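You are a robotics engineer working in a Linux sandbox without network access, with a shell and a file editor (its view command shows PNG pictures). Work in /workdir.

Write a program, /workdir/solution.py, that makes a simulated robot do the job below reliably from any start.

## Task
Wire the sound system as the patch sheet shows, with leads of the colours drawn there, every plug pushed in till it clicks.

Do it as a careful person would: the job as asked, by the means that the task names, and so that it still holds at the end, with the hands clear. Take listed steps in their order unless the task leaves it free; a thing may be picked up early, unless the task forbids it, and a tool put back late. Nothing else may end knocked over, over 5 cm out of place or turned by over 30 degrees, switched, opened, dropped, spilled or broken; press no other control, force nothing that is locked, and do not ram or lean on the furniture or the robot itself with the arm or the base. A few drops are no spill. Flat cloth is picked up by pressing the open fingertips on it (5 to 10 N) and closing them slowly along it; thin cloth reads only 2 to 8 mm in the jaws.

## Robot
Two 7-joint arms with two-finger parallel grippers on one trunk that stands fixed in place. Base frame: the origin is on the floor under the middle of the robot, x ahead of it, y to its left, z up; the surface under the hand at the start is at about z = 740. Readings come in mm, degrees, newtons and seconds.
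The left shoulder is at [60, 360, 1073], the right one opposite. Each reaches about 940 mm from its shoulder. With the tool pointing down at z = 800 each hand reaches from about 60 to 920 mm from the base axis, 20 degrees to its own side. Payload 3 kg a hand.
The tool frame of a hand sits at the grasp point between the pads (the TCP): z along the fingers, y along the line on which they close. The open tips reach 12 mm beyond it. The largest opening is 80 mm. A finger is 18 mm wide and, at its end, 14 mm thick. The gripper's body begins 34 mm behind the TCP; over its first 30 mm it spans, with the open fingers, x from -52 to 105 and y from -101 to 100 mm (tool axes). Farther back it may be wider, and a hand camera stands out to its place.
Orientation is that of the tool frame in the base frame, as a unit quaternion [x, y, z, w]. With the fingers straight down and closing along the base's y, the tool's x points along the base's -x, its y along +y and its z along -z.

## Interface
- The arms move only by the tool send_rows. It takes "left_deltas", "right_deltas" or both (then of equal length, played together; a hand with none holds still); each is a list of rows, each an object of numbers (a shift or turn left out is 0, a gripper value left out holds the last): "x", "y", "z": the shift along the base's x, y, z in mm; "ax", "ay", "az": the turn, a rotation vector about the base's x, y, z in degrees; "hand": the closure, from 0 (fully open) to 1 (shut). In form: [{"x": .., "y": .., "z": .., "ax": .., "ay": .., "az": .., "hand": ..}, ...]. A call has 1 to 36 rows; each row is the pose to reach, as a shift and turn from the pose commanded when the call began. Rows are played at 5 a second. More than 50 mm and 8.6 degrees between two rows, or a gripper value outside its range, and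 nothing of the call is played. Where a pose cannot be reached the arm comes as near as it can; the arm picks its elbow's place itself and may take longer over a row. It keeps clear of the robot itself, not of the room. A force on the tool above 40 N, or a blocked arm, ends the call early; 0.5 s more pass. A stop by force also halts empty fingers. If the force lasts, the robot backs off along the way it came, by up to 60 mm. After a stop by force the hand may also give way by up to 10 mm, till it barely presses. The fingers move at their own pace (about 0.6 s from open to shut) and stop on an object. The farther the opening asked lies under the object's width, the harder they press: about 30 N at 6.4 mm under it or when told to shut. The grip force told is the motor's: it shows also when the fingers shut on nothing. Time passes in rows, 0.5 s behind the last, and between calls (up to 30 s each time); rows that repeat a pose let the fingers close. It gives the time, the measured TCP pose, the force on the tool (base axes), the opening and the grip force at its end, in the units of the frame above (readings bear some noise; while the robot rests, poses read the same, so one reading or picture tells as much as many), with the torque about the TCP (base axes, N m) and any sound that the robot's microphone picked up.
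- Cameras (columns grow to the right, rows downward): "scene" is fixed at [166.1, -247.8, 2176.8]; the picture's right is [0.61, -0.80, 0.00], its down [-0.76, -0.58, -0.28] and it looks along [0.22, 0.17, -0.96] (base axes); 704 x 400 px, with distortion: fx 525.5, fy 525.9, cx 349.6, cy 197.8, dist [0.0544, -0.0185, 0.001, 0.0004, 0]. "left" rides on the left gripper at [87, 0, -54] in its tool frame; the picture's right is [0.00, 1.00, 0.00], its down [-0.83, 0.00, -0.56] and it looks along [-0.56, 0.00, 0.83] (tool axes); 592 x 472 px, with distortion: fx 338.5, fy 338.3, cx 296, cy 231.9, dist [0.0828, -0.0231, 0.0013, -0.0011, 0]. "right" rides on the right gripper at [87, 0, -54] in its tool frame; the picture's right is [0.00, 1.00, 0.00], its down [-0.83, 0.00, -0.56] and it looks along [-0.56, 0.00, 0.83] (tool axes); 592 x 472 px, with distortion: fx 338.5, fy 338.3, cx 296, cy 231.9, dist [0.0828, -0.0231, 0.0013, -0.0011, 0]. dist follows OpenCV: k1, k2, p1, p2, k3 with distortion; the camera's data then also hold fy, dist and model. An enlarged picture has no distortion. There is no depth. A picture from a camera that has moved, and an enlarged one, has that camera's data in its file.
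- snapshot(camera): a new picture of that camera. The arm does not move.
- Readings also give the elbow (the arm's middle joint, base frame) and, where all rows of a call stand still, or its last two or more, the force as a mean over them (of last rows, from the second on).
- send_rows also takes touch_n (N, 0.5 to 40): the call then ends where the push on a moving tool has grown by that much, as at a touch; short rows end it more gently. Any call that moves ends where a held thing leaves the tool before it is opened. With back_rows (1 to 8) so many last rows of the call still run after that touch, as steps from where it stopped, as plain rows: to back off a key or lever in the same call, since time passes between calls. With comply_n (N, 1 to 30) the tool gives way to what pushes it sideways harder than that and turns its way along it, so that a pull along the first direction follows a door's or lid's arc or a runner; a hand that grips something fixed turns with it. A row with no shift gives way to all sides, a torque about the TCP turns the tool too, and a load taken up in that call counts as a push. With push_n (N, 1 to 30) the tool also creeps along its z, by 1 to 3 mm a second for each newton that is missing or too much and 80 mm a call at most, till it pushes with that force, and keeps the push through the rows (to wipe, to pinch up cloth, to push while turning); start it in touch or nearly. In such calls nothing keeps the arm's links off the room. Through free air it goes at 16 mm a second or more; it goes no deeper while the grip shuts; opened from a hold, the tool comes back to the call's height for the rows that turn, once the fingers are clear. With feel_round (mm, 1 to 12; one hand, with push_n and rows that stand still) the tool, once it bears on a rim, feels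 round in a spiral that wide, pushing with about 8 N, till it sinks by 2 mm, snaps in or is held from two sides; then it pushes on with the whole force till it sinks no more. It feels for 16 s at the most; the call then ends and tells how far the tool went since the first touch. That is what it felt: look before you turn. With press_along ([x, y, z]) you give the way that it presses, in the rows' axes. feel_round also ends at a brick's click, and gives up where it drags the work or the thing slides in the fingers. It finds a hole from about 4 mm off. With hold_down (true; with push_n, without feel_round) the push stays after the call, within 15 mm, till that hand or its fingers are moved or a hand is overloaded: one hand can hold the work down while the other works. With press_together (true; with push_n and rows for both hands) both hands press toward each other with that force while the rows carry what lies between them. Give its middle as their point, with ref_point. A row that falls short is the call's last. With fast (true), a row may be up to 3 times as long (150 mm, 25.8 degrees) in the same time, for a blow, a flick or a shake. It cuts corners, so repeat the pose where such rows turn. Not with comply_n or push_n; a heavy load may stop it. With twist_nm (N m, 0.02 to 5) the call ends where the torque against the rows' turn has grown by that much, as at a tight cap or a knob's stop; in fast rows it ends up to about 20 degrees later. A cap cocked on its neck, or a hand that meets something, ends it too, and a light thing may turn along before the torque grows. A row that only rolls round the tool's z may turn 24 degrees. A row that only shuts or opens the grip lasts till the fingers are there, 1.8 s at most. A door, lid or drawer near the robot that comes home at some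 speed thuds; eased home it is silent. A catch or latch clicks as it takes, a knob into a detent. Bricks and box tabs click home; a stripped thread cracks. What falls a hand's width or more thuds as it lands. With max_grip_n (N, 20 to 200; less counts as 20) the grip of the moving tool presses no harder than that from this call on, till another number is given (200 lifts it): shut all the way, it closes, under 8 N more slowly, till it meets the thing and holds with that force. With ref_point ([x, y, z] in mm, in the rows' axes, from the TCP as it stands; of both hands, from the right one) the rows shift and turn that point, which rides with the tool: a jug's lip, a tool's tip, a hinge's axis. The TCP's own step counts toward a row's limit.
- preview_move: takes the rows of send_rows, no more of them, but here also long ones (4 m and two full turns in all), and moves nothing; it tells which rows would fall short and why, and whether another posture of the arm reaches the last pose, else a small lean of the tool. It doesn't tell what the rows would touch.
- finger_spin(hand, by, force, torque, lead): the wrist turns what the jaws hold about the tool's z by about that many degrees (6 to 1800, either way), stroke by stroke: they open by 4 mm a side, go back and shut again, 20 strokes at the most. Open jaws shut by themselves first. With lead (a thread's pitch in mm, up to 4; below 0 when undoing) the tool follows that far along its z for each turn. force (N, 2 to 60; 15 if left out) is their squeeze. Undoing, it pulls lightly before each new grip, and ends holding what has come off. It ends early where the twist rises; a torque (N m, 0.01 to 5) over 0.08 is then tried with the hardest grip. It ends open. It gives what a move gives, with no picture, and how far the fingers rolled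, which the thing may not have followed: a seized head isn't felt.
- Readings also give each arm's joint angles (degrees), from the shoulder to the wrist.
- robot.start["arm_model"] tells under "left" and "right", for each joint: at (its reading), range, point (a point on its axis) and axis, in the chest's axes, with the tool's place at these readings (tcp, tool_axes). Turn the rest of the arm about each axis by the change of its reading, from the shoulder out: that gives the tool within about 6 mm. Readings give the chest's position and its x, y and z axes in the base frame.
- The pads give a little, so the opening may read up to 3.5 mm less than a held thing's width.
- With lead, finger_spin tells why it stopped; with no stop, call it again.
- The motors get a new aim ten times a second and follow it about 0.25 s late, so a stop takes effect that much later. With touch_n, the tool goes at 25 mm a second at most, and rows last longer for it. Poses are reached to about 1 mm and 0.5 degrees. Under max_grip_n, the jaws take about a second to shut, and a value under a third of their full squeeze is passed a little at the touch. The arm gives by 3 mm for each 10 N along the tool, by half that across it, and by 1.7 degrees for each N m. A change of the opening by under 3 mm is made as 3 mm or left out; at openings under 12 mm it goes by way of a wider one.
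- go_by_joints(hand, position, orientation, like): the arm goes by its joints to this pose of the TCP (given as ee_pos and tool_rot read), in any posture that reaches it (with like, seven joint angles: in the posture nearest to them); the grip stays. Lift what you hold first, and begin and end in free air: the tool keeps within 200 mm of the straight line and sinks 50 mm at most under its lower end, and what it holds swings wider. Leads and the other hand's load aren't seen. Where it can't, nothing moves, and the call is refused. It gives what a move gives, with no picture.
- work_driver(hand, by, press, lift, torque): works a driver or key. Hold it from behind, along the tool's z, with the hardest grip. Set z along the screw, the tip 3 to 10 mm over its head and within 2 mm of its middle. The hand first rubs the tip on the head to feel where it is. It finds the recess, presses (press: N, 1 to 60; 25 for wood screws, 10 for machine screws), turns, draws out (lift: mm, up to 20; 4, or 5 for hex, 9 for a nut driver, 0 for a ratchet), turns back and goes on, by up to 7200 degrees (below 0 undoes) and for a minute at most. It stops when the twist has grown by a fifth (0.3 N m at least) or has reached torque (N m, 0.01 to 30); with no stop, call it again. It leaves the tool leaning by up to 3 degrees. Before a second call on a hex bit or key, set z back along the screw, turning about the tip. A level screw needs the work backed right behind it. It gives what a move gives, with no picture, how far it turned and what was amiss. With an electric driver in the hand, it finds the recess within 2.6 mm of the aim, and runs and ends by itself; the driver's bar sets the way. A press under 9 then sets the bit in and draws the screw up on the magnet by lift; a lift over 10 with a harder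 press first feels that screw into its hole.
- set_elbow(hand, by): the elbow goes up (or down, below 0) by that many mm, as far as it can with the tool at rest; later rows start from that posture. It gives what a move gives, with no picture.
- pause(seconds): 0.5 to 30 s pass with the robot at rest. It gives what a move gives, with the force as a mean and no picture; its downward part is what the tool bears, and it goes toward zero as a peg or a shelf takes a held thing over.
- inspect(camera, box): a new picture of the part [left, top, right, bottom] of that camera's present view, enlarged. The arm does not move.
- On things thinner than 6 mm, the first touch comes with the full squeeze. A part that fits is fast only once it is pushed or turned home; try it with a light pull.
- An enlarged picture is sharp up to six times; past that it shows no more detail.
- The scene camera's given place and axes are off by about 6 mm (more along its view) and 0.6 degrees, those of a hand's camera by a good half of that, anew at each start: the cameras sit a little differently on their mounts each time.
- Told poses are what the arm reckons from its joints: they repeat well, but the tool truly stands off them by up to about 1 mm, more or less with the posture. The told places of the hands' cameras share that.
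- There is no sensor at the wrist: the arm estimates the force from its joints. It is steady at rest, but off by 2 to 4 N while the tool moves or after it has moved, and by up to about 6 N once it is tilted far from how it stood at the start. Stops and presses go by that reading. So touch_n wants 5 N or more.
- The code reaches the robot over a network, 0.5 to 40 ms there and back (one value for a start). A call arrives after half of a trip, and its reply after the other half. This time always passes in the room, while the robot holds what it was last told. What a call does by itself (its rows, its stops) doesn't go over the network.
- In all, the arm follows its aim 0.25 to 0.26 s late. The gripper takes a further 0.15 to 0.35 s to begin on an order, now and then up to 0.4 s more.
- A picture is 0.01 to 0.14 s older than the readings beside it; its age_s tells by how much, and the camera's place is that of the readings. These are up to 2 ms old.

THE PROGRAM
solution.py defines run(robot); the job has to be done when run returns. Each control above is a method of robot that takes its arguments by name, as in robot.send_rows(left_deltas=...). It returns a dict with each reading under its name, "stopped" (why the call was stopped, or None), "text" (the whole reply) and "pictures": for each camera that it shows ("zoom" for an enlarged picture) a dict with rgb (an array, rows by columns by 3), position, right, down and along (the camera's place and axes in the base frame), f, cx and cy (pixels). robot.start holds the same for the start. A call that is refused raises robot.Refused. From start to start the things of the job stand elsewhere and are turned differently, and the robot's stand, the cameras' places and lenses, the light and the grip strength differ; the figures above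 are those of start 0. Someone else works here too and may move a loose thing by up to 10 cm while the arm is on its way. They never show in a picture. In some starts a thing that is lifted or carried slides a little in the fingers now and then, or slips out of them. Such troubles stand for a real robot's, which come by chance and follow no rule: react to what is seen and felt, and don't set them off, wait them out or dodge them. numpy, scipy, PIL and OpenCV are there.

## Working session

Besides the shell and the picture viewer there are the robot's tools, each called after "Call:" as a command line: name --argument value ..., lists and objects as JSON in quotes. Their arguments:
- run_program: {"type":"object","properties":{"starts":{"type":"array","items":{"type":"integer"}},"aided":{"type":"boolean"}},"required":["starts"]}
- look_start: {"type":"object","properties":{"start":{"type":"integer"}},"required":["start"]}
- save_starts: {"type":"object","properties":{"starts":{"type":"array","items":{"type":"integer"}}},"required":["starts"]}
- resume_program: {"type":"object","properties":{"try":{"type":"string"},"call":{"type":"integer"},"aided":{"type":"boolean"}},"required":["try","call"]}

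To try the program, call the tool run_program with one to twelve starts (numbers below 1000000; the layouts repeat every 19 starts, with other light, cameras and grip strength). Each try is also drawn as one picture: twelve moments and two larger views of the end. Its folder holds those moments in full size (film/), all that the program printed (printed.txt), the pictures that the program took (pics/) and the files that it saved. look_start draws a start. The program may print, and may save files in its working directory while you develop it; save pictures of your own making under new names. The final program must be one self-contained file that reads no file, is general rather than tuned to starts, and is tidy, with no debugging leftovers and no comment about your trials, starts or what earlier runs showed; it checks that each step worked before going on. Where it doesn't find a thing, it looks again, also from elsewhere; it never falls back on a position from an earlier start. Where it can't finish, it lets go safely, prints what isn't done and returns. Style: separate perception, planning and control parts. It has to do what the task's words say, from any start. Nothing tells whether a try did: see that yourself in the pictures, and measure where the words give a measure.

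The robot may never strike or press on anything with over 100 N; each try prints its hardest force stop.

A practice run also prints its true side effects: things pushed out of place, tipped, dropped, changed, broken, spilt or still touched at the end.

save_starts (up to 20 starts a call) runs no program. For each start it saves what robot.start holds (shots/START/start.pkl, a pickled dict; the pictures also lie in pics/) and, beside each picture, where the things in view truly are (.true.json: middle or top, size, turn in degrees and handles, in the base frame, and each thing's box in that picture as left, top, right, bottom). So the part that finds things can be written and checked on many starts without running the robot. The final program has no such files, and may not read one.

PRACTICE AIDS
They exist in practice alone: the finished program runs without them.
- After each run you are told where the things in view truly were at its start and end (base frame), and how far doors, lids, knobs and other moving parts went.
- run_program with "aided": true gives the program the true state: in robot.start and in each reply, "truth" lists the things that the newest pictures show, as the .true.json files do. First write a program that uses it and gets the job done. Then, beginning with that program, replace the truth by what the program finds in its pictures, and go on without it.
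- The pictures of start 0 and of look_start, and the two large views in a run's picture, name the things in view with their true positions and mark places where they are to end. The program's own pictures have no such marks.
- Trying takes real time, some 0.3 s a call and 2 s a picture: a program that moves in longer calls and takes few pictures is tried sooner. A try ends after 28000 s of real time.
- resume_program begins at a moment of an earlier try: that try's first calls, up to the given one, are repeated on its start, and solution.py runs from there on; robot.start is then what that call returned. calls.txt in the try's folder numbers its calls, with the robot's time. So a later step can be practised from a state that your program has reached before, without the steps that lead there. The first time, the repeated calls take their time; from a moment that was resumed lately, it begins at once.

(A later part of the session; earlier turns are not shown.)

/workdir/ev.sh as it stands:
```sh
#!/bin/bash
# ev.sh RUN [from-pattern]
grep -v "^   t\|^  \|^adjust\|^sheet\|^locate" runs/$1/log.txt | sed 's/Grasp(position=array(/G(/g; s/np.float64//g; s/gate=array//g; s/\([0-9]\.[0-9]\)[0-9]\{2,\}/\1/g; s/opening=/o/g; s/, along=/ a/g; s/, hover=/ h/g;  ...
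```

```bash
cd /workdir && ./ev.sh 026_start129 200 | grep -n -i "thud\|FETCH\|STEP" | head -40; echo; ./ev.sh 026_start136 200 | grep -v "^SCAN\|^PUSH" | head -70
```

```text
3:STEP 0 (0, 2) left [522. 187. 746.] -16 0.32 stuck 0
8:STEP 0 (1, 1) left [541.  89. 746.] -25 0.19 stuck 0
13:STEP 0 (1, 0) left [564. 235. 746.] 19 0.2 stuck 0
19:STEP 0 (0, 1) left [552. 302. 746.] 34 0.29 stuck 0
24:STEP 1 (2, 1) right [ 531. -185.  746.] -14 0.46 stuck 0
29:STEP 1 (1, 3) right [ 567. -111.  746.] 18 0.44 stuck 0
34:STEP 1 (2, 0) right [510. -25. 746.] -15 0.6 stuck 0
37:FETCH (G([472.46, -14.04, 756.  ] y-14.3 t4.0, o14.0 a-37.0 h0.0, ([0., 0., 0.])), 'to', array([372.,   6., 757.]), 'lift', 12, 'cost', 23, 'turn', 0, array([383.,   3.]))
39:STEP 1 (1, 2) left [523.  41. 746.] -22 0.28 stuck 1
44:STEP 1 (2, 0) left [423. -31. 746.] -41 0.84 stuck 0
49:STEP 2 (3, 1) right [ 510. -229.  746.] 13 0.42 stuck 0
54:STEP 2 (1, 4) right [ 570. -460.  746.] -42 0.43 stuck 0
57:FETCH (G([ 489.61, -367.18,  781.  ] y-58.6 t4.0, o14.0 a-117.0 h0.0, ([0., 0., 0.])), 'to', array([ 370., -467.,  757.]), 'lift', 37, 'cost', 40, 'turn', 0, array([ 437., -507.]))
59:STEP 2 (1, 4) right [ 480. -492.  746.] -96 0.83 stuck 1
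65:STEP 2 (1, 5) right [ 507. -421.  746.] -27 0.49 stuck 0
68:FETCH (G([ 453.22, -392.37,  755.5 ] y-28.6 t4.0, o14.0 a-61.0 h0.0, ([0., 0., 0.])), 'to', array([ 413., -352.,  757.]), 'lift', 50, 'cost', 24, 'turn', 0, array([ 444., -369.]))
70:STEP 2 (1, 5) right [ 479. -443.  746.] -18 0.59 stuck 1
75:STEP 2 (3, 2) right [ 494. -290.  746.] -71 0.85 stuck 0
81:SUMMARY {'STEP': 15, 'SCAN': 15, 'FETCH': 3, 'MISSED': 0, 'PUSH': 12, 'snap': 12, 'RESEAT': 0, 'SNAG': 0, 'TRACK': 1, 'pop': 0, 'thud': 1} real 1555

DEPTH 350.0
STEP 0 (1, 1) left [478. 163. 746.] 29 0.39 stuck 0
CLOSE 2 []
GRASP 0 True [0.5 0.2 0. ] -2 1.69 0 G([476.94, 162.64, 754.5 ] y27.1 t12, o28 a-2 h0.0, ([0., 0., 0.]))
STEP 0 (0, 2) left [486. 267. 746.] 33 0.51 stuck 0
CLOSE 5 []
GRASP 0 True [-0.2 -0.4  0. ] 2 1.7 0 G([484.28, 265.87, 754.5 ] y34.8 t12, o28 a-2 h0.0, ([0., 0., 0.]))
STEP 0 (1, 0) left [508. 326. 746.] -3 0.5 stuck 0
CLOSE 8 []
GRASP 0 True [-0.5 -0.   0. ] 0 1.74 0 G([505.54, 326.02, 754.5 ] y-3.1 t12, o28 a-2 h0.0, ([0., 0., 0.]))
STEP 0 (0, 1) left [513. 390. 746.] 38 0.46 stuck 0
CLOSE 11 []
GRASP 0 True [-1.3 -0.6  0. ] 2 1.72 0 G([505.99, 384.31, 754.5 ] y40.0 t12, o28 a-8 h0.0, ([0., 0., 0.]))
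STEP 1 (2, 1) right [463.  50. 746.] -15 0.68 stuck 0
CLOSE 14 []
GRASP 0 True [ 1.6 -0.6  0. ] -1 1.76 0 G([462.56,  50.26, 754.5 ] y-16.0 t12, o28 a-2 h0.0, ([0., 0., 0.]))
STEP 1 (1, 3) left [501. 119. 746.] 11 0.26 stuck 0
CLOSE 17 []
GRASP 16 True [ 1.5 -1.6  0. ] 2 1.57 -28 G([504.15, 117.38, 754.5 ] y-15.1 t12, o35 a2 h18.0, ([  1.07, -18.94,   0.  ]))
FETCH (G([408.96,  76.25, 756.  ] y-124.1 t4.0, o14.0 a-101.0 h0.0, ([0., 0., 0.])), 'to', array([369.,  -4., 757.]), 'lift', 12, 'cost', 35, 'turn', 0, array([426.,  34.]))
STEP 1 (1, 3) right [428.  81. 746.] 66 0.49 stuck 1
CLOSE 19 []
GRASP 0 True [-0.7 -0.8  0. ] 0 1.72 0 G([426.35,  78.72, 754.5 ] y66.0 t12, o28 a-2 h0.0, ([0., 0., 0.]))
STEP 1 (1, 2) left [433. -92. 746.] 18 0.42 stuck 0
CLOSE 25 []
GRASP 1 True [ 1.3 -1.8  0. ] 1 1.76 0 G([435.88, -92.77, 754.5 ] y19.1 t12, o28 a2 h0.0, ([0., 0., 0.]))
STEP 1 (2, 0) right [529. 112. 746.] 11 0.45 stuck 0
CLOSE 28 []
GRASP inf True [-0.5 -0.6  0. ] 0 1.64 None None
FETCH (G([482.53, 101.16, 754.5 ] y14.8 t4.0, o14.0 a-45.0 h0.0, ([0., 0., 0.])), 'to', array([383.,  81., 757.]), 'lift', 50, 'cost', 26, 'turn', 0, array([400.,  86.]))
STEP 1 (2, 0) right [429. 170. 746.] 59 0.58 stuck 1
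CLOSE 30 []
GRASP 86 True [ 0.9 -0.9  0. ] 1 1.49 0 G([431.28, 170.37, 754.5 ] y60.0 t12, o28 a2 h18.0, ([-46.98, -21.37,   0.  ]))
FETCH (G([394.5 , 105.54, 755.  ] y63.2 t4.0, o14.0 a-69.0 h0.0, ([0., 0., 0.])), 'to', array([355.,   5., 757.]), 'lift', 11, 'cost', 36, 'turn', 0, array([375.,  43.]))
SEATS {(1, 3): [1.5, -0.0], (1, 2): [0.5, -0.5], (2, 1): [0.5, 0.5]}
STEP 1 (2, 0) right [335.  99. 746.] 96 0.42 stuck 2
CLOSE 34 []
GRASP 0 True [ 0.  -0.3  0. ] 4 1.62 0 G([335.52,  96.61, 754.5 ] y100.0 t12, o28 a-2 h0.0, ([0., 0., 0.]))
STEP 2 (1, 4) right [ 511. -158.  746.] 2 0.46 stuck 0
CLOSE 37 []
GRASP 1 True [ 1.7 -0.6  0. ] -3 1.39 0 G([ 514.71, -158.83,  754.5 ] y-1.1 t12, o28 a2 h18.0, ([ -0.63, -29.99,   0.  ]))
MISSED 27.8 [1.  0.  4.5]
UNWIND right [37.6, -14.8, -25.0, 131.2, -0.6, 86.7, 14.6] [22.1, -13.6, -10.6, 131.2, 2.5, 86.7, 11.2] 682.2 [0.4 0.4 0.1]
STEP 2 (1, 4) right [ 512. -159.  746.] -3 0.46 stuck 1
CLOSE 39 []
GRASP 0 True [ 0.8 -0.6  0. ] 2 1.65 0 G([ 504.83, -158.97,  754.5 ] y-1.1 t12, o28 a-8 h18.0, ([ -0.5 , -23.99,   0.  ]))
MISSED 28.1 [-0.5  0.6  4.4]
STEP 2 (1, 4) right [ 512. -158.  746.] -3 0.46 stuck 2
CLOSE 41 []
GRASP 25 True [ 1.1 -1.   0. ] 2 1.62 7 G([ 510.93, -159.16,  754.5 ] y5.8 t12, o23 a-2 h18.0, ([  2.43, -23.88,   0.  ]))
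STEP 2 (3, 1) right [ 512. -221.  746.] -43 0.68 stuck 0
CLOSE 44 []
GRASP 0 True [ 1.2 -0.2  0. ] 0 1.73 28 G([ 511.85, -219.68,  754.5 ] y-15.1 t12, o35 a-2 h0.0, ([0., 0., 0.]))
STEP 2 (3, 2) right [ 474. -390.  746.] -23 0.63 stuck 0
CLOSE 47 []
GRASP 0 True [ 1.4 -0.   0. ] -1 1.68 0 G([ 473.35, -389.57,  754.5 ] y-24.0 t12, o28 a-2 h0.0, ([0., 0., 0.]))
UNWIND right [-41.0, -19.1, 38.0, 132.4, 8.7, 88.2, -9.4] [-2.8, -15.0, 2.7, 132.6, 0.5, 87.1, -0.4] 875.0 [-0.1 -0.3  0.4]
STEP 2 (1, 5) right [ 523. -322.  746.] -3 0.44 stuck 0
CLOSE 50 []
GRASP inf True [1.8 0.1 0. ] 1 1.38 None None
FETCH (G([ 451.88, -319.38,  753.6 ] y-0.5 t4.0, o14.0 a-69.0 h0.0, ([0., 0., 0.])), 'to', array([ 332., -300.,  757.]), 'lift', 10, 'cost', 34, 'turn', 0, array([ 375., -301.]))
STEP 2 (1, 5) left [ 370. -239.  746.] 60 0.84 stuck 1
CLOSE 52 []
GRASP 0 True [ 0.2 -1.9  0. ] 1 1.66 0 G([ 369.49, -242.55,  754.5 ] y60.8 t12, o28 a-2 h0.0, ([0., 0., 0.]))
TRACK 3 (array([ 1.97, -2.05,  0.  ]), (0.75))
SEATS {(0, 2): [0.2, -0.0], (0, 1): [-0.2, 1.0], (1, 1): [2.0, 1.0], (1, 0): [1.5, 2.0], (1, 3): [0.5, 1.0], (1, 2): [1.2, 0.0], (1, 4): [1.0, -1.0], (1, 5): [0.0, 0.0], (2, 1): [1.0, 0.5], (2, 0): [-
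All leads are wired.
SUMMARY {'STEP': 18, 'SCAN': 21, 'FETCH': 4, 'MISSED': 2, 'PUSH': 12, 'snap': 12, 'RESEAT': 0, 'SNAG': 0, 'TRACK': 1, 'pop': 0, 'thud': 0} real 1703
```

```bash
cd /workdir && cat src/z_job.py
```

```text
# ----------------------------------------------------------------------------------------------
# Control: the job
# ----------------------------------------------------------------------------------------------

CLEAR_Z = TABLE_Z + UNIT_HEIGHT + 45.0
CARRY_Z = TABLE_Z + SOCKET_HEIGHT + 36.0
PIN_LENGTH = TIP_AT - SHOULDER_AT
SEATED_OPENING = 25.0         # clears a barrel, and fits between its neighbours
SEATED_GAP = 3.5              # a plug that seems to stand out by more isn't home
BARREL_WIDTHS = 11.0, 18.5    # what the fingers read when they hold a barrel


class Job:
    """Wires the units, one plug at a time, and decides each step from a new look."""
    ROUNDS = 3
    STEPS = 16                # for each colour in a round
    SOCKET_VIEWS = (((170, 0, 10, 260), (-330, 0, 10, 260)),        # left of the middle, yaw, tilt, distance
                    ((170, -35, 20, 200), (-300, 35, 20, 200)),
                    ((170, 30, -5, 220), (-300, -30, -5, 220)),
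                    ((-60, -15, 10, 240), (-440, 15, 5, 200)),
                    ((300, -15, 5, 200), (-80, 15, 10, 240)))

    def __init__(self, robot):
        self.arms = Arms(robot)
        self.reach = Reach(robot.start)
        self.rng = np.random.default_rng(0)
        self.row = self.sheet = self.units = None
        self.tops = []            # how each unit's top looks
        self.plugged = {}         # (unit, socket): colour
        self.unclicked = set()    # the sockets whose plugs are in but haven't clicked
        self.last_seen = {}       # colour: loose plugs
        self.bias = {hand: np.zeros(3) for hand in HANDS}       # where its plugs went home, from where they were aimed
        self.working = None       # the hand that is out over the table

    # Looking

    def rest_pose(self, hand):
        side = 1.0 if hand == "left" else -1.0
        return Pose(self.reach.shoulders[hand] + [400.0, 150.0 * side, 0.0], tool_rotation(0.0, 0.0))

    def take_turn(self, hand):
        """Sends the other hand out of the way."""
        for other in HANDS:
            if other != hand and self.working in (other, None):
                self.arms.rise(other, CLEAR_Z + 60)
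                self.arms.move(other, self.rest_pose(other), opening=FULL_OPENING)
        self.working = hand

    def look_from(self, pose, hand=None):
        if hand is None:
            easy = self.working and self.reach.strain(self.working, pose) < 0.9
            hand = self.working if easy else self.reach.best_hand(pose)
        self.take_turn(hand)
        self.arms.move(hand, pose, opening=FULL_OPENING, rest=1)
        if self.arms.opening(hand) < FULL_OPENING - 3:
            self.arms.move(hand, opening=FULL_OPENING)
        if pose.position[2] > TABLE_Z + 280:
            self.arms.unwind(hand)
        return self.arms.look(hand)

    def look_with_both(self, poses):
        self.working = None
        self.arms.follow({hand: [pose] for hand, pose in zip(HANDS, poses)}, opening=FULL_OPENING, rest=1)
        return [self.arms.look(hand) for hand in HANDS]

    def socket_place(self, label):
        return self.units[label[0]].socket(label[1])

    def find_row(self):
        for ahead, left in ((560, 80), (620, 180), (520, -20)):
            self.row = find_row(self.look_with_both(
                [viewing_pose(np.array([ahead, left + side, TABLE_Z]), 0, -22, 430) for side in (210, -210)]))
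            if self.row:
                return True
        return False

    def read_sheet(self):
        for left, tilt, distance in ((-110, 25, 470), (-20, 20, 500), (-190, 28, 450), (-110, 15, 520)):
            view = self.look_from(viewing_pose(self.row.point(left, -200, 150), self.row.yaw, tilt, distance))
            box = sheet_box(view)
            readings = [read_sheet(view), box and read_sheet(self.arms.look(self.working, box))]
            print('sheet', box, readings)  #D
            self.sheet = readings[1] or readings[0]
            if self.sheet:
                return True
        return False

    def find_sockets(self):
        """Finds every socket and, from the same pictures, how the cameras sit on the hands."""
        sightings = []
        for shift in (0, 50, -50):
            for places in self.SOCKET_VIEWS:
                views = self.look_with_both([
                    viewing_pose(self.row.point(left + shift, 0, SOCKET_HEIGHT), self.row.yaw + yaw, tilt, distance)
                    for left, yaw, tilt, distance in places])
                sightings += [(hand, view, *ring) for hand, view in zip(HANDS, views)
                              for ring in find_rings(view, self.row, TABLE_Z + SOCKET_HEIGHT)]
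            labels = sightings and group_sockets(np.array([s[3] for s in sightings]), self.row, self.sheet.counts)
            if labels:
                mounts, units, misfit = adjust([sightings[k] + (label,) for k, label in labels.items()],
                                               self.sheet.counts, self.row)
                print('adjust', len(sightings), len(labels), misfit, mounts, *units, sep='\n  ')  #D
                if misfit < 1.0:
                    self.arms.mount, self.units = mounts, units
                    widest = max(units, key=lambda box: box.count)
                    self.row = widest.front()
                    return True
        return False

    def look_down_on(self, box, distance=290):
        return self.look_from(viewing_pose(box.middle - 30 * heading(box.yaw), box.yaw, -24, distance))

    def learn_table(self):
        """Notes how far the table reaches, and what the units look like from above."""
        view = self.look_from(viewing_pose(self.row.point(0, 170), self.row.yaw, -25, 420))
        self.row.depth = table_depth(view, self.row)
        self.tops = [unit_top(self.look_down_on(box), box) for box in self.units]
        print('DEPTH', self.row.depth)  #D

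    def track_unit(self, number):
        """Follows a unit, which is loose, to where it stands now. Gives a near view of it from above."""
        for distance in (290, 290, 400, 290):
            box = self.units[number]
            view = self.look_down_on(box, distance)
            found = find_top(view, box, self.tops[number])
            self.units[number] = found or box
            if not found or np.linalg.norm(found.middle - box.middle) > 2.5: print('TRACK', number, found and (found.middle - box.middle, found.yaw - box.yaw))  #D
            if found and distance < 300 and np.linalg.norm(found.middle - box.middle) < 30:
                break
        return view

    def locate(self, label, hand=None):
        """Measures a socket anew. Returns whether it was seen, and so is empty."""
        number, index = label
        for attempt, yaw in enumerate((0, 0, 25, -25)):
            if attempt == 1:
                self.track_unit(number)
            box = self.units[number]
            view = self.look_from(viewing_pose(box.socket(index), box.yaw + yaw, 8, 215), hand)
            places = [place for _, place in find_rings(view, box.front(), box.middle[2], range(-20, 21, 10))]
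            free = [k for k in range(box.count) if (number, k) not in self.plugged or k == index]
            moved, seen = refit_unit(box, places, free)
            print('locate', label, sorted(seen), (moved.socket(index) - box.socket(index)).round(1), round(moved.yaw, 1))  #D
            if index in seen and (attempt or np.linalg.norm(moved.middle - box.middle) < 6):
                self.units[number] = moved
                return True
        return False

    def map_of(self, view, middle, size):
        return map_table(view, self.sheet.hues, self.row, self.units, middle, size, 1.0)

    def scan(self, colour, count, begun):
        """Finds the count unfinished leads of a colour; begun are the sockets that hold one end of such a lead.

        Gives the leads, and for those sockets their leads with the loose plug first.
        """
        before = self.last_seen.get(colour, [])
        sockets = begun if before else [end for link in self.open_links(colour) for end in link.ends]
        marks = [self.row.left(place) for place in [plug.position for plug in before] + list(map(self.socket_place, sockets))]
        middle, best = (min(marks) + max(marks)) / 2, (-np.inf, [], {})
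        for shift, back in ((0, 150), (-110, 200), (110, 200), (-260, 170), (260, 170)):
            view = self.look_from(viewing_pose(self.row.point(middle + shift, back), self.row.yaw, -25, 420))
            table = self.map_of(view, self.row.point(middle + shift, 220, LYING_HEIGHT), (480, 800))
            seated = {label: table.as_seen(seated_plug(self.units[label[0]], label[1], colour))
                      for label, tint in self.plugged.items() if tint == colour}
            loose = [plug for plug in table.find_plugs(colour) if not any(map(plug.overlaps, seated.values()))]
            anchors = {label: seated[label] for label in begun}
            certainty, leads = sort_out(table, list(anchors.values()), loose[:2 * count + 1], count, before)
            DBG.scan(self, view, colour, begun, list(anchors.values()) + loose, leads, certainty)  #D
            if certainty > best[0]:
                best = certainty, leads, anchors
            if certainty > 5.0:
                break
        _, leads, anchors = best
        self.last_seen[colour] = [plug for lead in leads for plug in lead.plugs if plug not in anchors.values()]
        return leads, {label: lead.reversed() if lead.plugs[0] is anchor else lead
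                       for label, anchor in anchors.items() for lead in leads if anchor in lead.plugs}

    def survey(self, lead, hand):
        """Three nearer looks at the lead's first plug and what is round it."""
        plug = lead.plugs[0]
        inward = max(self.row.before(plug.point(-35)) + 60 - self.row.depth, 0.0) * heading(self.row.yaw)
        target = plug.point(-35) + inward
        sides = [[viewing_pose(target, self.row.yaw + side * yaw, tilt, 320)
                  for yaw, tilt in ((45, 0), (60, 0), (75, 0), (60, -10), (75, -12))] for side in (1, -1)]
        poses = [self.reach.first_within(hand, poses) for poses in sides] + [viewing_pose(target, self.row.yaw, -29, 320)]
        views = [self.look_from(pose, hand) for pose in poses]
        DBG.close(self, views, lead)  #D
        relief = Relief([self.map_of(view, plug.point(-55) + inward, (400, 400)) for view in views])
        return Surroundings(relief, lead, self.row, self.units, self.plugged)

    def measure_seats(self, labels):
        """How far the plugs in these sockets are from where they should be; None for those that don't show."""
        shifts = {}
        for number in sorted({number for number, _ in labels}):
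            view = self.track_unit(number)
            DBG.save('seat', dict(DBG.state(self, view), number=number))  #D
            shifts.update({label: seat_shift(view, self.sheet.hues, self.units[number], label[1], self.plugged[label])
                           for label in labels if label[0] == number})
        shifts and print('SEATS', {k: v if v is None else v[:2].round(1).tolist() for k, v in shifts.items()})  #D
        return shifts

    # Handling

    def take(self, hand, grasp, widths):
        """Goes down, closes the fingers and tells whether they hold something of such a width."""
        self.take_turn(hand)
        pose = grasp.pose()
        self.arms.move(hand, pose.shifted(grasp.gate + (CLEAR_Z - pose.position[2]) * UP),
                       opening=0.0 if grasp.hover else grasp.opening, rest=1)
        width = 0.0
        if self.slide_in(hand, grasp) and self.arms.come_down(hand, pose, grasp.opening):
            width = self.arms.grip(hand)
        if widths[0] < width < widths[1]:
            return True
        print('MISSED', self.arms.opening(hand), (self.arms.pose(hand).position - pose.position).round(1))  #D
        self.let_go(hand, max(grasp.opening, width + 9))
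        return False

    def let_go(self, hand, opening):
        near_units = self.row.before(self.arms.pose(hand).position) < 200
        self.arms.withdraw(hand, opening, heading(self.row.yaw), 0.2 * near_units)

    def slide_in(self, hand, grasp):
        """Comes in by the grasp's gate, if it has one, and opens the fingers. Returns whether the way was free."""
        if not grasp.hover:
            return True
        over = grasp.pose().shifted((TABLE_Z + grasp.hover + FINGERTIP - grasp.position[2]) * UP)
        return (self.arms.come_down(hand, over.shifted(grasp.gate)) and self.arms.move(hand, over, stride=5.0, touch_n=12.0)
                and self.arms.move(hand, opening=grasp.opening))

    def fetch(self, near, anchor):
        """Draws a plug that can't be taken where it lies into the open. Returns whether there was a way."""
        plan = near.fetch_plan(self.reach, anchor, self.rng)
        print('FETCH', plan and (plan[0], 'to', plan[1].position.round(), 'lift', round(plan[2]), 'cost', round(near.cost), 'turn', near.turn, near.pred.round()))  #D
        if plan is None:
            return False
        grasp, goal, lift = plan
        hand = self.reach.best_hand(grasp.pose(), goal)
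        if self.take(hand, grasp, (1.5, 7.5)):
            way = [Pose(np.r_[pose.position[:2], TABLE_Z + lift + FINGERTIP], pose.rotation) for pose in (grasp.pose(), goal)]
            if self.arms.move(hand, *way, stride=5.0, touch_n=12.0):
                self.arms.come_down(hand, goal)
            self.let_go(hand, LOOSE_OPENING)
        return True

    def holds_barrel(self, hand):
        return BARREL_WIDTHS[0] < self.arms.opening(hand) < BARREL_WIDTHS[1]

    def home_pose(self, hand, label, grasp):
        """Where the hand is once the plug that it holds is home."""
        box = self.units[label[0]]
        height = grasp.position[2] - TABLE_Z - BARREL_RADIUS
        position = box.socket(label[1]) - (SHOULDER_AT - grasp.along) * heading(box.yaw) + height * UP
        return Pose(position + self.bias[hand], tool_rotation(box.yaw, grasp.tilt))

    def carry(self, hand, grasp, home, way):
        """Lifts the plug over the others and brings it before its socket. Returns whether it got there."""
        free = grasp.pose().shifted(grasp.gate + 4 * UP)
        if grasp.gate.any():
            self.arms.move(hand, grasp.pose().shifted(4 * UP), free, stride=5.0, touch_n=12.0)
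        back = max(TIP_AT + 26 - self.row.before(free.position), 0.0)
        lifted = free.shifted((CARRY_Z - free.position[2]) * UP - back * way)
        above = home.shifted((CARRY_Z - home.position[2]) * UP - (PIN_LENGTH + 22) * way)
        legs = (free.shifted(2 * UP - min(back, 6) * way), lifted, above), (home.shifted(-(PIN_LENGTH + 5) * way),)
        return self.holds_barrel(hand) and all(
            self.arms.move(hand, *leg, stride=15.0, rest=1, touch_n=12.0) and self.holds_barrel(hand) for leg in legs)

    def find_hole(self, hand, home, way):
        """Feels for the hole and pushes. Tells whether the plug may be in, and whether it clicked."""
        def gap():
            return (home.position - self.arms.pose(hand).position) @ way

        for radius in (4.0, 9.0):
            if self.arms.press(hand, way, 25.0, feel_round=radius):
                miss = self.arms.pose(hand).position - home.position
                self.bias[hand] = np.clip(self.bias[hand] + 0.5 * np.clip(miss - (miss @ way) * way, -2, 2), -2.5, 2.5)
                return True, True
            clicked = gap() < PIN_LENGTH - 7 and self.work_home(hand, way)
            if clicked or gap() < 5 or not self.holds_barrel(hand):
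                return True, clicked
            self.draw_back(hand, way, PIN_LENGTH + 5 - gap())
            self.arms.move(hand, home.shifted(-(PIN_LENGTH + 5) * way))
        return False, False

    def draw_back(self, hand, way, length):
        self.arms.move(hand, Pose(self.arms.pose(hand).position - length * way, self.arms.aim[hand].rotation), stride=4.0)

    def work_home(self, hand, way):
        """Pushes a plug whose pin is in, with a growing sway that frees it where it jams, till it clicks."""
        return any(self.holds_barrel(hand) and self.arms.press(hand, way, 24.0, sway) for sway in (1.5, 2.5, 3.5))

    def lay_down(self, hand, grasp, way):
        """Lays the plug down at the grasp's gate, or as far behind it as leaves room before the units."""
        self.draw_back(hand, way, 15.0)
        self.arms.rise(hand, CARRY_Z)
        place = Pose(np.r_[(grasp.position + grasp.gate)[:2], BARREL_GRIP_Z + 1], grasp.pose().rotation)
        place = place.shifted(-max(125 - self.row.before(place.position), 0.0) * way)
        self.arms.move(hand, place.shifted((CARRY_Z - place.position[2]) * UP), stride=30.0)
        self.arms.come_down(hand, place)
        self.let_go(hand, grasp.opening)

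    def plug_in(self, hand, grasp, label, colour):
        if not self.locate(label, hand) or not self.take(hand, grasp, BARREL_WIDTHS):
            return
        grasp.position = np.r_[grasp.position[:2], self.arms.pose(hand).position[2]]
        home, way = self.home_pose(hand, label, grasp), heading(self.units[label[0]].yaw)
        inside = clicked = False
        if self.carry(hand, grasp, home, way):
            DBG.held(self, hand, grasp, label)  #D
            inside, clicked = self.find_hole(hand, home, way)
        print('PUSH', label, inside, clicked, (self.arms.pose(hand).position - home.position).round(1), self.bias[hand])  #D
        if inside:
            self.plugged[label] = colour
            moved = np.linalg.norm(self.arms.pose(hand).position - home.position) > 6.0
            self.let_go(hand, SEATED_OPENING)
            if not clicked:
                self.unclicked.add(label)
                self.check_seats([label])
            elif moved:
                self.track_unit(label[0])
        elif self.holds_barrel(hand):
            self.lay_down(hand, grasp, way)
        else:
            self.let_go(hand, SEATED_OPENING)

    def free_socket(self, label):
        del self.plugged[label]
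        self.unclicked.discard(label)

    def gap(self, label, shift):
        """How far a plug with this shift stands out of its socket."""
        return -shift @ heading(self.units[label[0]].yaw)

    def reseat(self, label, shift, give_up):
        """Grips a plug that is in a socket and pushes it home, or else draws it out. Returns whether it was there."""
        way = heading(self.units[label[0]].yaw)
        gap = self.gap(label, shift)
        grasp = Grasp(BARREL_GRIP_Z * UP, self.units[label[0]].yaw, 12.0, SEATED_OPENING, -5.0)
        hand = self.reach.best_hand(self.home_pose(HANDS[0], label, grasp))
        grasp.position = self.home_pose(hand, label, grasp).position + shift - 0.1 * max(gap, 0.0) * UP
        if not self.take(hand, grasp, BARREL_WIDTHS):
            return False
        clicked = not give_up and (self.arms.press(hand, way, 24.0) or self.work_home(hand, way))
        gap -= (self.arms.pose(hand).position - grasp.position) @ way
        print('RESEAT', label, gap, give_up, clicked, (self.arms.pose(hand).position - grasp.position).round(1))  #D
        if clicked:
            self.unclicked.discard(label)
        elif give_up or gap > 6 or label in self.unclicked:
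            self.draw_back(hand, way, PIN_LENGTH + 8 - max(gap, 0.0))
            if gap < SEATED_GAP and label not in self.unclicked and not self.arms.heard("pop"):
                self.arms.press(hand, way, 24.0)        # the unit came along, and goes back
            elif self.holds_barrel(hand):
                self.free_socket(label)
                self.lay_down(hand, grasp, way)
                return True
            else:
                self.unclicked.add(label)
        self.let_go(hand, SEATED_OPENING)
        return True

    def check_seats(self, labels):
        """Sees to the plugs that aren't home and frees the sockets that have lost theirs. Gives those still amiss."""
        def amiss(label, shift):
            return shift is None or label in self.unclicked or self.gap(label, shift) > SEATED_GAP

        unsure = []
        for label in [label for label, shift in self.measure_seats(labels).items() if amiss(label, shift)]:
            for attempt in range(4):
                shift = self.measure_seats([label])[label]
                if not amiss(label, shift):
                    break
                there = shift is not None and (attempt == 3 or self.reseat(label, shift, self.gap(label, shift) > 15))
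                if not there and self.locate(label):
                    self.free_socket(label)
                if label not in self.plugged:
                    break
            else:
                unsure.append(label)
        return unsure

    # The order of the work

    def open_links(self, colour):
        return [link for link in self.sheet.links
                if link.colour == colour and not all(end in self.plugged for end in link.ends)]

    def choices(self, colour, stuck):
        """Looks at the leads of a colour. Gives the plugs that may come next, each as its lead, socket and anchor."""
        links = self.open_links(colour)
        missing = {end: other for link in links for end, other in (link.ends, link.ends[::-1]) if end in self.plugged}
        leads, begun = self.scan(colour, len(links), list(missing))
        if missing:
            return [(lead, missing[end], self.socket_place(end) - 70 * heading(self.row.yaw)) for end, lead in begun.items()]
        links = [link for link in self.sheet.links if link.colour == colour]
        places = {end: self.socket_place(end) for link in links for end in link.ends}
        places.update({label: self.socket_place(label) for label in self.plugged})
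        options = first_plugs(leads, links, places, self.plugged, self.row)
        return [(lead, label, None) for cost, lead, label in options if stuck > 2 or cost < options[0][0] + 1.5]

    def step(self, colour, choices, stuck):
        """Takes a plug a step nearer to its socket. The longer the work has been stuck, the less choosy this is."""
        blocked = []
        for lead, label, anchor in choices:
            plug, partner = lead.plugs
            if stuck <= 2 and any(partner is other for other, _, _ in blocked):
                continue
            guess = Grasp(np.r_[plug.position[:2], BARREL_GRIP_Z], plug.yaw, 12.0, 0.0)
            hand = self.reach.best_hand(guess.pose(), self.home_pose(HANDS[0], label, guess))
            print('STEP', colour, label, hand, plug.position.round(), round(plug.yaw), round(self.reach.strain(hand, guess.pose(), self.home_pose(hand, label, guess)), 2), 'stuck', stuck)  #D
            near = self.survey(lead, hand)
            grasp, area = near.barrel_grasp(
                lambda grasp: self.reach.strain(hand, grasp.pose(), self.home_pose(hand, label, grasp)) < 1.05)
            print('GRASP', area, near.lies_flat, (near.plug.position - plug.position).round(1), round(near.plug.yaw - plug.yaw), round(near.plug.score, 2), grasp and round(wrap(grasp.yaw - near.plug.yaw)), grasp)  #D
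            if area <= 8.0 + 30.0 * max(stuck - 1, 0):
                return self.plug_in(hand, grasp, label, colour)
            blocked.append((plug, near, anchor))
        any(self.fetch(near, anchor) for _, near, anchor in blocked)

    def wire(self, colour):
        """Wires the leads of a colour. A lead whose second plug shows but can't be had is drawn out and begun anew."""
        stuck = 0
        for _ in range(self.STEPS):
            links, count = self.open_links(colour), len(self.plugged)
            if not links:
                break
            choices = self.choices(colour, stuck)
            begun = [end for link in links for end in link.ends if end in self.plugged]
            if stuck > 2 and not choices:
                break
            if stuck >= 6 and begun and all(lead.plugs[0].score > 0 for lead, _, _ in choices):
                self.track_unit(begun[0][0])
                self.reseat(begun[0], np.zeros(3), True)
                stuck = 0
                continue
            self.step(colour, choices, stuck)
            stuck = 0 if len(self.plugged) > count else stuck + 1
            if stuck % 3 == 2:
                self.check_seats([label for label, tint in self.plugged.items() if tint == colour])

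    def span(self, colour):
        return max(np.linalg.norm(np.subtract(*map(self.socket_place, link.ends)))
                   for link in self.sheet.links if link.colour == colour)

    def faults(self, unsure):
        """What isn't done, in words; unsure are the sockets whose plugs didn't show to be home."""
        if self.sheet is None:
            return ["nothing is wired"]
        faults = {end: "has no plug" for link in self.sheet.links for end in link.ends if end not in self.plugged}
        faults.update({label: "may not have its plug home" for label in [*unsure, *self.unclicked]})
        return [f"socket {index + 1} of unit {number + 1} {fault}" for (number, index), fault in sorted(faults.items())]

    def run(self):
        """Gives a list of what isn't done."""
        if not self.find_row():
            return ["the units were not found, so nothing is wired"]
        if not self.read_sheet():
            return ["the patch sheet could not be read, so nothing is wired"]
        if not self.find_sockets():
            return ["the sockets were not found, so nothing is wired"]
        self.learn_table()
        for _ in range(self.ROUNDS):
            for colour in sorted(range(len(self.sheet.hues)), key=self.span):
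                self.wire(colour)
            unsure = self.check_seats(list(self.plugged))
            if not self.faults([]):
                break
        DBG.end(self)  #D
        return self.faults(unsure)

    def stand_clear(self):
        for hand in HANDS:
            if self.arms.pose(hand).position[2] < CLEAR_Z + 20:
                self.let_go(hand, max(self.arms.opening(hand), SEATED_OPENING))
        self.arms.follow({hand: [self.rest_pose(hand)] for hand in HANDS}, opening=FULL_OPENING)


def run(robot):
    job = Job(robot)
    try:
        try:
            undone = job.run()
        except (robot.Refused, ArithmeticError, LookupError, ValueError, cv2.error) as error:
            undone = [f"the work broke off ({error!r})"] + job.faults([])
            import traceback; print('TRACEBACK', traceback.format_exc())  #D
        job.stand_clear()
    except Snagged as snag:
        undone = [f"{snag}, which stays where it is"] + job.faults([])
    print("Not done: " + "; ".join(undone) if undone else "All leads are wired.")
    DBG.finish()  #D
```

```bash
cd /workdir && grep -n -i "thud" runs/026_start129/log.txt | cut -c1-400; grep -n -i -B12 -A6 "thud" runs/026_start129/log.txt | cut -c1-220 | head -60; echo ------; grep -n -B14 -A4 "^MISSED" runs/026_start136/log.txt | cut -c1-220 | head -60
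```

```text
281:   t604.9 r n10 [ 479.7 -429.4 1069.1] e[ 0.3  0.3 -0.3] r[ 0.  -0.   0.1] F[0.7, 0.2, 0.3] w79.9 j[-22, -6, 14, 122, -2, 88, -8]  ['heard: thud']
406:SUMMARY {'STEP': 15, 'SCAN': 15, 'FETCH': 3, 'MISSED': 0, 'PUSH': 12, 'snap': 12, 'RESEAT': 0, 'SNAG': 0, 'TRACK': 1, 'pop': 0, 'thud': 1} real 1555
269-CLOSE 31 []
270-GRASP inf True [-1.3  3.6  0. ] -4 1.52 None None
271-FETCH (Grasp(position=array([ 489.61, -367.18,  781.  ]), yaw=-58.69118130571937, tilt=4.0, opening=14.0, along=-117.0, hover=0.0, gate=array([0., 0., 0.])), 'to', array([ 370., -467.,  757.]), 'lift', 37, 'cost', 40
272-   t575.9 r n10 [ 489.6 -367.2  872. ] e[ 0.5  0.2 -0.5] r[-0.2  0.1 -0. ] F[0.3, -0.8, 0.9] w14.1 j[-31, 3, 30, 152, -12, 24, 68]  
273-   t576.7 r n1 [ 489.6 -367.2  831. ] e[ 0.3  0.2 -0.5] r[-0.3  0.2  0.1] F[0.5, -0.2, 1.1] w14.1 j[-29, 11, 25, 151, -25, 19, 78]  
274-   t579.8 r n13 [ 489.6 -367.2  781. ] e[ 0.8 -0.   0. ] r[-0.2  0.1  0.1] F[-0.2, -0.5, 2.8] w14.1 j[-24, 20, 17, 147, -41, 14, 90] {'touch_n': 9.0} 
275-   t580.9 r n1 [ 489.6 -367.2  781. ] e[ 0.8 -0.   0. ] r[-0.2  0.1  0.1] F[-0.2, -0.6, 2.8] w3.9 j[-24, 20, 17, 147, -41, 14, 90]  
276-   t588.2 r n34 [ 369.8 -467.4  790. ] e[ 1.   0.1 -0.2] r[-0.2  0.1  0.1] F[-0.2, 0.7, 1.2] w3.9 j[-33, 10, 3, 164, -52, 3, 80] {'touch_n': 12.0} 
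277-   t590.5 r n9 [ 369.8 -467.4  756.6] e[ 0.1  0.1 -0.4] r[-0.2  0.1  0.1] F[-0.9, 0.6, 1.0] w3.9 j[-21, 20, -11, 157, -76, -2, 103] {'touch_n': 9.0} 
278-   t591.7 r n1 [ 369.9 -467.3  756.2] e[ 0.1  0.2 -0.1] r[ 0.  0. -0.] F[-0.8, 0.8, 0.9] w31.9 j[-21, 20, -11, 157, -76, -2, 103]  
279-   t594.6 r n6 [ 369.9 -467.3  816.2] e[-0.2  0.  -0.8] r[ 0.  0. -0.] F[-0.6, 0.2, -0.7] w31.9 j[-43, 2, 18, 169, -28, 7, 62] {'touch_n': 7.0} 
280-   t602.4 r n18 [ 369.9 -467.3  995. ] e[ 0.   0.1 -0.6] r[-0.1  0.1 -0. ] F[-0.2, -0.1, -1.9] w50.0 j[-31, -37, 15, 166, 8, 48, 34] {'touch_n': 7.0} 
281:   t604.9 r n10 [ 479.7 -429.4 1069.1] e[ 0.3  0.3 -0.3] r[ 0.  -0.   0.1] F[0.7, 0.2, 0.3] w79.9 j[-22, -6, 14, 122, -2, 88, -8]  ['heard: thud']
282-SCAN 32 2 [(3, 1)] [(625, -395, 3, 1.0), (480, -492, -96, 1.76), (491, -449, -19, 1.64), (508, -421, -29, 1.54)] -> [([0, 1], 4.9, 440), ([3, 2], 3.2, 416)] 20.0
283-STEP 2 (1, 4) right [ 480. -492.  746.] -96 0.83 stuck 1
284-   t611.1 r n8 [ 418.4 -522.6  957.8] e[ 0.3 -0.   0.2] r[-0.1 -0.  -0.2] F[0.2, 1.7, 0.0] w79.9 j[-22, -16, -3, 155, -1, 41, -68]  
285-   t614.3 r n13 [ 418.2 -392.5  957.8] e[0.2 0.  0. ] r[-0.4 -0.2  0.1] F[0.7, 0.0, 1.3] w79.9 j[-27, -24, 24, 161, 14, 43, 30]  
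286-   t616.4 r n8 [ 505.3 -457.4  975.9] e[-0.  -0.1 -0.4] r[ 0.  -0.1  0. ] F[0.0, 1.0, 1.4] w79.9 j[-29, 8, 19, 121, -7, 80, -6]  
287-CLOSE 33 []
--
394-   seat 1 [1. 0. 0.] 1.55
395-   seat 0 [1.5  1.01 0.  ] 1.41
396-   t879.4 r n5 [ 601.6 -399.4  986.9] e[-0.1  1.1 -0.4] r[ 0.2  0.  -0.4] F[0.1, 0.8, 1.1] w79.8 j[-28, 20, 27, 104, -10, 82, 1]  
397-   top 0.97
398-   seat 1 [0.5  0.02 0.  ] 1.47
399-   seat 2 [0.5  0.02 0.  ] 1.42
400-SEATS {(0, 2): [1.5, 0.0], (0, 1): [1.0, 1.0], (1, 1): [1.5, 0.1], (1, 0): [1.5, 1.1], (1, 3): [1.5, 0.1], (1, 2): [-0.5, -1.0], (1, 4): [1.3, -0.4], (1, 5): [1.5, -0.9], (2, 1): [1.0, 0.0], (2, 0): [1.0, 1.0], (3, 1
401-   t884.3 r n13 [ 509.8  135.2 1028.2] e[-0.3  0.5 -1.1] r[ 0.2  0.  -0. ] F[0.8, 1.9, -0.7] w79.8 j[16, 40, 40, 76, -9, 85, 53]  
402-   t886.4 r n8 [ 510.3 -184.8 1028.2] e[-0.1  0.3 -0.9] r[ 0.4  0.  -0. ] F[0.7, 1.2, -0.3] w79.8 j[-18, 3, 37, 119, 5, 77, 18]  
403-   t889.3 l n8 [ 459.9  510.1 1072.9] e[ 0.   0.9 -0.2] r[ 0.2 -0.1  0.3] F[0.7, -3.0, -0.6] w79.9 j[39, -36, -53, 139, -31, 68, 5]  
404-   t889.3 r n8 [ 460.1 -509.9 1072.9] e[-0.1  1.3 -0.1] r[-0.  -0.1  0.1] F[-1.2, -0.4, -1.1] w79.8 j[-33, -22, 12, 140, 5, 60, -25]  
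405-All leads are wired.
406:SUMMARY {'STEP': 15, 'SCAN': 15, 'FETCH': 3, 'MISSED': 0, 'PUSH': 12, 'snap': 12, 'RESEAT': 0, 'SNAG': 0, 'TRACK': 1, 'pop': 0, 'thud': 1} real 1555
------
286-STEP 2 (1, 4) right [ 511. -158.  746.] 2 0.46 stuck 0
287-   t647.7 r n8 [ 411.1 -224.5  957.8] e[ 0.3  0.1 -0.7] r[-0.2  0.2  0.2] F[2.4, 1.3, 1.1] w79.8 j[35, -20, -15, 158, -8, 42, -18]  
288-   t650.8 r n13 [410.9 -94.5 957.8] e[ 0.3  0.2 -0.5] r[0.2 0.2 0.2] F[1.1, -1.6, 1.4] w79.8 j[30, -8, 7, 147, 2, 42, 80]  
289-   t653.0 r n8 [ 498.  -159.4  975.9] e[ 0.4 -0.5 -0.6] r[-0.1 -0.   0.1] F[0.1, 2.0, 0.7] w79.8 j[24, 11, -3, 116, 10, 80, 16]  
290-CLOSE 37 []
291-GRASP 1 True [ 1.7 -0.6  0. ] -3 1.39 0 Grasp(position=array([ 514.71, -158.83,  754.5 ]), yaw=-1.1999999999999886, tilt=12, opening=28, along=2, hover=18.0, gate=array([ -0.63, -29.99,   0.  ]))
292-   t656.9 r n6 [538.8   0.1 904.4] e[ 0.7  0.  -0.4] r[-0.3  0.2  0.2] F[0.9, 0.3, 0.9] w79.8 j[41, 19, -3, 121, -7, 34, 43]  
293-locate (1, 4) [4, 5] [ 0.4 -0.4  0. ] -0.2
294-   t658.9 r n6 [ 514.1 -188.8  872. ] e[ 0.  -0.7  0.3] r[0.1 0.1 0.1] F[1.1, 0.8, 0.5] w0.0 j[31, 8, -10, 147, -12, 14, 33]  
295-   t659.9 r n2 [ 514.1 -188.8  821. ] e[ 0.3 -0.1  0.1] r[0.  0.1 0. ] F[2.4, 0.1, 1.7] w0.0 j[31, 17, -11, 146, -13, 6, 34]  
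296-   t663.0 r n13 [ 514.1 -188.8  771. ] e[ 0.5 -0.8 -0.1] r[0.  0.1 0. ] F[1.4, 1.0, 2.9] w0.0 j[31, 26, -11, 144, -12, -1, 35] {'touch_n': 9.0} 
297-   t664.7 r n6 [ 514.7 -158.8  771. ] e[ 0.7 -0.3 -0.6] r[0.  0.1 0. ] F[-0.6, -2.3, 1.7] w0.0 j[35, 27, -11, 142, -11, 1, 38] {'touch_n': 12.0} 
298-   t666.0 r n1 [ 514.7 -158.8  771. ] e[ 0.6 -0.6 -0.5] r[0.  0.1 0. ] F[-0.1, -2.7, 1.7] w27.8 j[35, 27, -11, 142, -11, 1, 38]  
299-   t667.8 r n6 [ 514.7 -158.8  754.5] e[1.  0.  4.5] r[ 0.5 -0.1  0.1] F[0.8, -0.7, 4.0] w27.8 j[34, 29, -11, 141, -11, -1, 38] {'touch_n': 9.0} ["stopped in row 6 (right hand): the force on the tool changed by as mu
300:MISSED 27.8 [1.  0.  4.5]
301-   t668.5 r n1 [ 515.7 -158.8  759. ] e[0.  0.1 0. ] r[-0.3  0.1 -0. ] F[0.9, -0.9, 5.1] w27.8 j[35, 29, -11, 141, -11, -1, 38]  
302-   t671.5 r n7 [ 503.7 -158.8  819. ] e[-0.5 -0.5 -0.8] r[-0.7  0.1  0. ] F[1.9, 2.1, -2.1] w27.8 j[38, 18, -14, 146, -12, 6, 38] {'touch_n': 7.0} 
303-   t679.2 r n18 [ 468.5 -158.9  995. ] e[-0.3  0.1 -1. ] r[-0.7  0.1 -0.1] F[1.3, 0.3, -1.3] w49.9 j[40, -14, -13, 149, -16, 35, 40] {'touch_n': 7.0} 
304-   t681.0 r n6 [ 429.5 -274.3 1069.1] e[-0.2  0.3 -0.1] r[-0.5  0.1  0.3] F[0.2, 3.4, -0.2] w79.8 j[38, -15, -25, 131, -1, 87, 15]  
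--
307-STEP 2 (1, 4) right [ 512. -159.  746.] -3 0.46 stuck 1
308-   t687.6 r n8 [ 412.2 -221.9  957.8] e[ 0.1  0.2 -0.1] r[-0.2 -0.2 -0. ] F[2.2, 0.8, 2.4] w79.8 j[27, -19, -6, 158, -3, 41, -21]  
309-   t690.8 r n13 [412.  -91.9 957.8] e[-0.1 -0.1  0. ] r[0.1 0.1 0. ] F[0.9, -0.5, 2.4] w79.8 j[22, -8, 16, 146, 4, 41, 80]  
310-   t692.9 r n8 [ 499.1 -156.8  975.9] e[ 0.1 -0.5  0.1] r[ 0.2 -0.   0.2] F[0.7, 1.2, -1.0] w79.8 j[15, 12, 6, 116, 9, 80, 17]  
311-CLOSE 39 []
312-GRASP 0 True [ 0.8 -0.6  0. ] 2 1.65 0 Grasp(position=array([ 504.83, -158.97,  754.5 ]), yaw=-1.1999999999999886, tilt=12, opening=28, along=-8, hover=18.0, gate=array([ -0.5 , -23.99,   0.  ]))
313-   t696.6 r n6 [539.2  -0.3 904.4] e[-0.2 -0.3  0.2] r[-0.1  0.1 -0.2] F[1.6, 1.0, 0.9] w79.8 j[31, 19, 6, 121, -13, 34, 48]  
314-locate (1, 4) [4, 5] [-0.4  0.1  0. ] -0.2
315-   t698.7 r n6 [ 504.3 -183.   872. ] e[-0.1 -0.1  0.3] r[-0.1 -0.1  0.3] F[2.5, 0.8, 0.3] w0.0 j[22, 7, -1, 148, -18, 14, 39]  
316-   t699.6 r n2 [ 504.3 -183.   821. ] e[-0.9 -0.   0. ] r[-0.2  0.1  0.3] F[1.8, 0.7, 2.2] w0.0 j[25, 16, -6, 147, -25, 6, 45]  
317-   t702.8 r n13 [ 504.3 -183.   771. ] e[ 0.4  0.3 -0.1] r[-0.1  0.1  0.1] F[1.7, 0.8, 3.7] w0.0 j[30, 26, -11, 144, -27, -1, 49] {'touch_n': 9.0} 
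318-   t704.3 r n5 [ 504.8 -159.   771. ] e[-0.   0.3 -0.5] r[-0.2  0.1  0.1] F[2.3, -0.8, 2.0] w0.0 j[32, 26, -11, 142, -26, 1, 50] {'touch_n': 12.0} 
319-   t705.6 r n1 [ 504.8 -159.   771. ] e[-0.   0.2 -0.4] r[-0.2  0.1  0.1] F[2.1, -1.0, 2.0] w27.8 j[32, 26, -11, 142, -26, 1, 50]  
320-   t707.3 r n6 [ 504.8 -159.   754.5] e[-0.5  0.6  4.4] r[-0.   0.1  0.2] F[1.5, 1.1, 6.0] w28.1 j[33, 29, -11, 142, -26, -1, 51] {'touch_n': 9.0} ["stopped in row 6 (right hand): the force on the tool changed by as 
321:MISSED 28.1 [-0.5  0.6  4.4]
322-   t708.0 r n1 [ 504.3 -158.4  758.9] e[ 0.5 -0.2  1. ] r[-0.1  0.   0.1] F[0.8, 1.2, 3.0] w28.1 j[33, 28, -11, 142, -26, -1, 51]  
323-   t711.0 r n7 [ 492.3 -158.4  818.9] e[ 0.5 -0.6  1. ] r[-0.1 -0.  -0. ] F[3.0, 3.1, -0.3] w28.1 j[31, 16, -8, 147, -24, 7, 48] {'touch_n': 7.0} 
324-   t718.7 r n18 [ 457.1 -158.5  995. ] e[0.9 0.1 1.2] r[-0.1  0.   0.1] F[2.7, 0.8, -0.9] w49.9 j[30, -16, -2, 151, -12, 35, 38] {'touch_n': 7.0} 
325-   t720.5 r n6 [ 429.5 -274.7 1069.1] e[ 1.  -0.4  2. ] r[0.  0.1 0. ] F[4.1, 1.5, 0.1] w80.0 j[28, -14, -16, 131, 2, 87, 12]  
```

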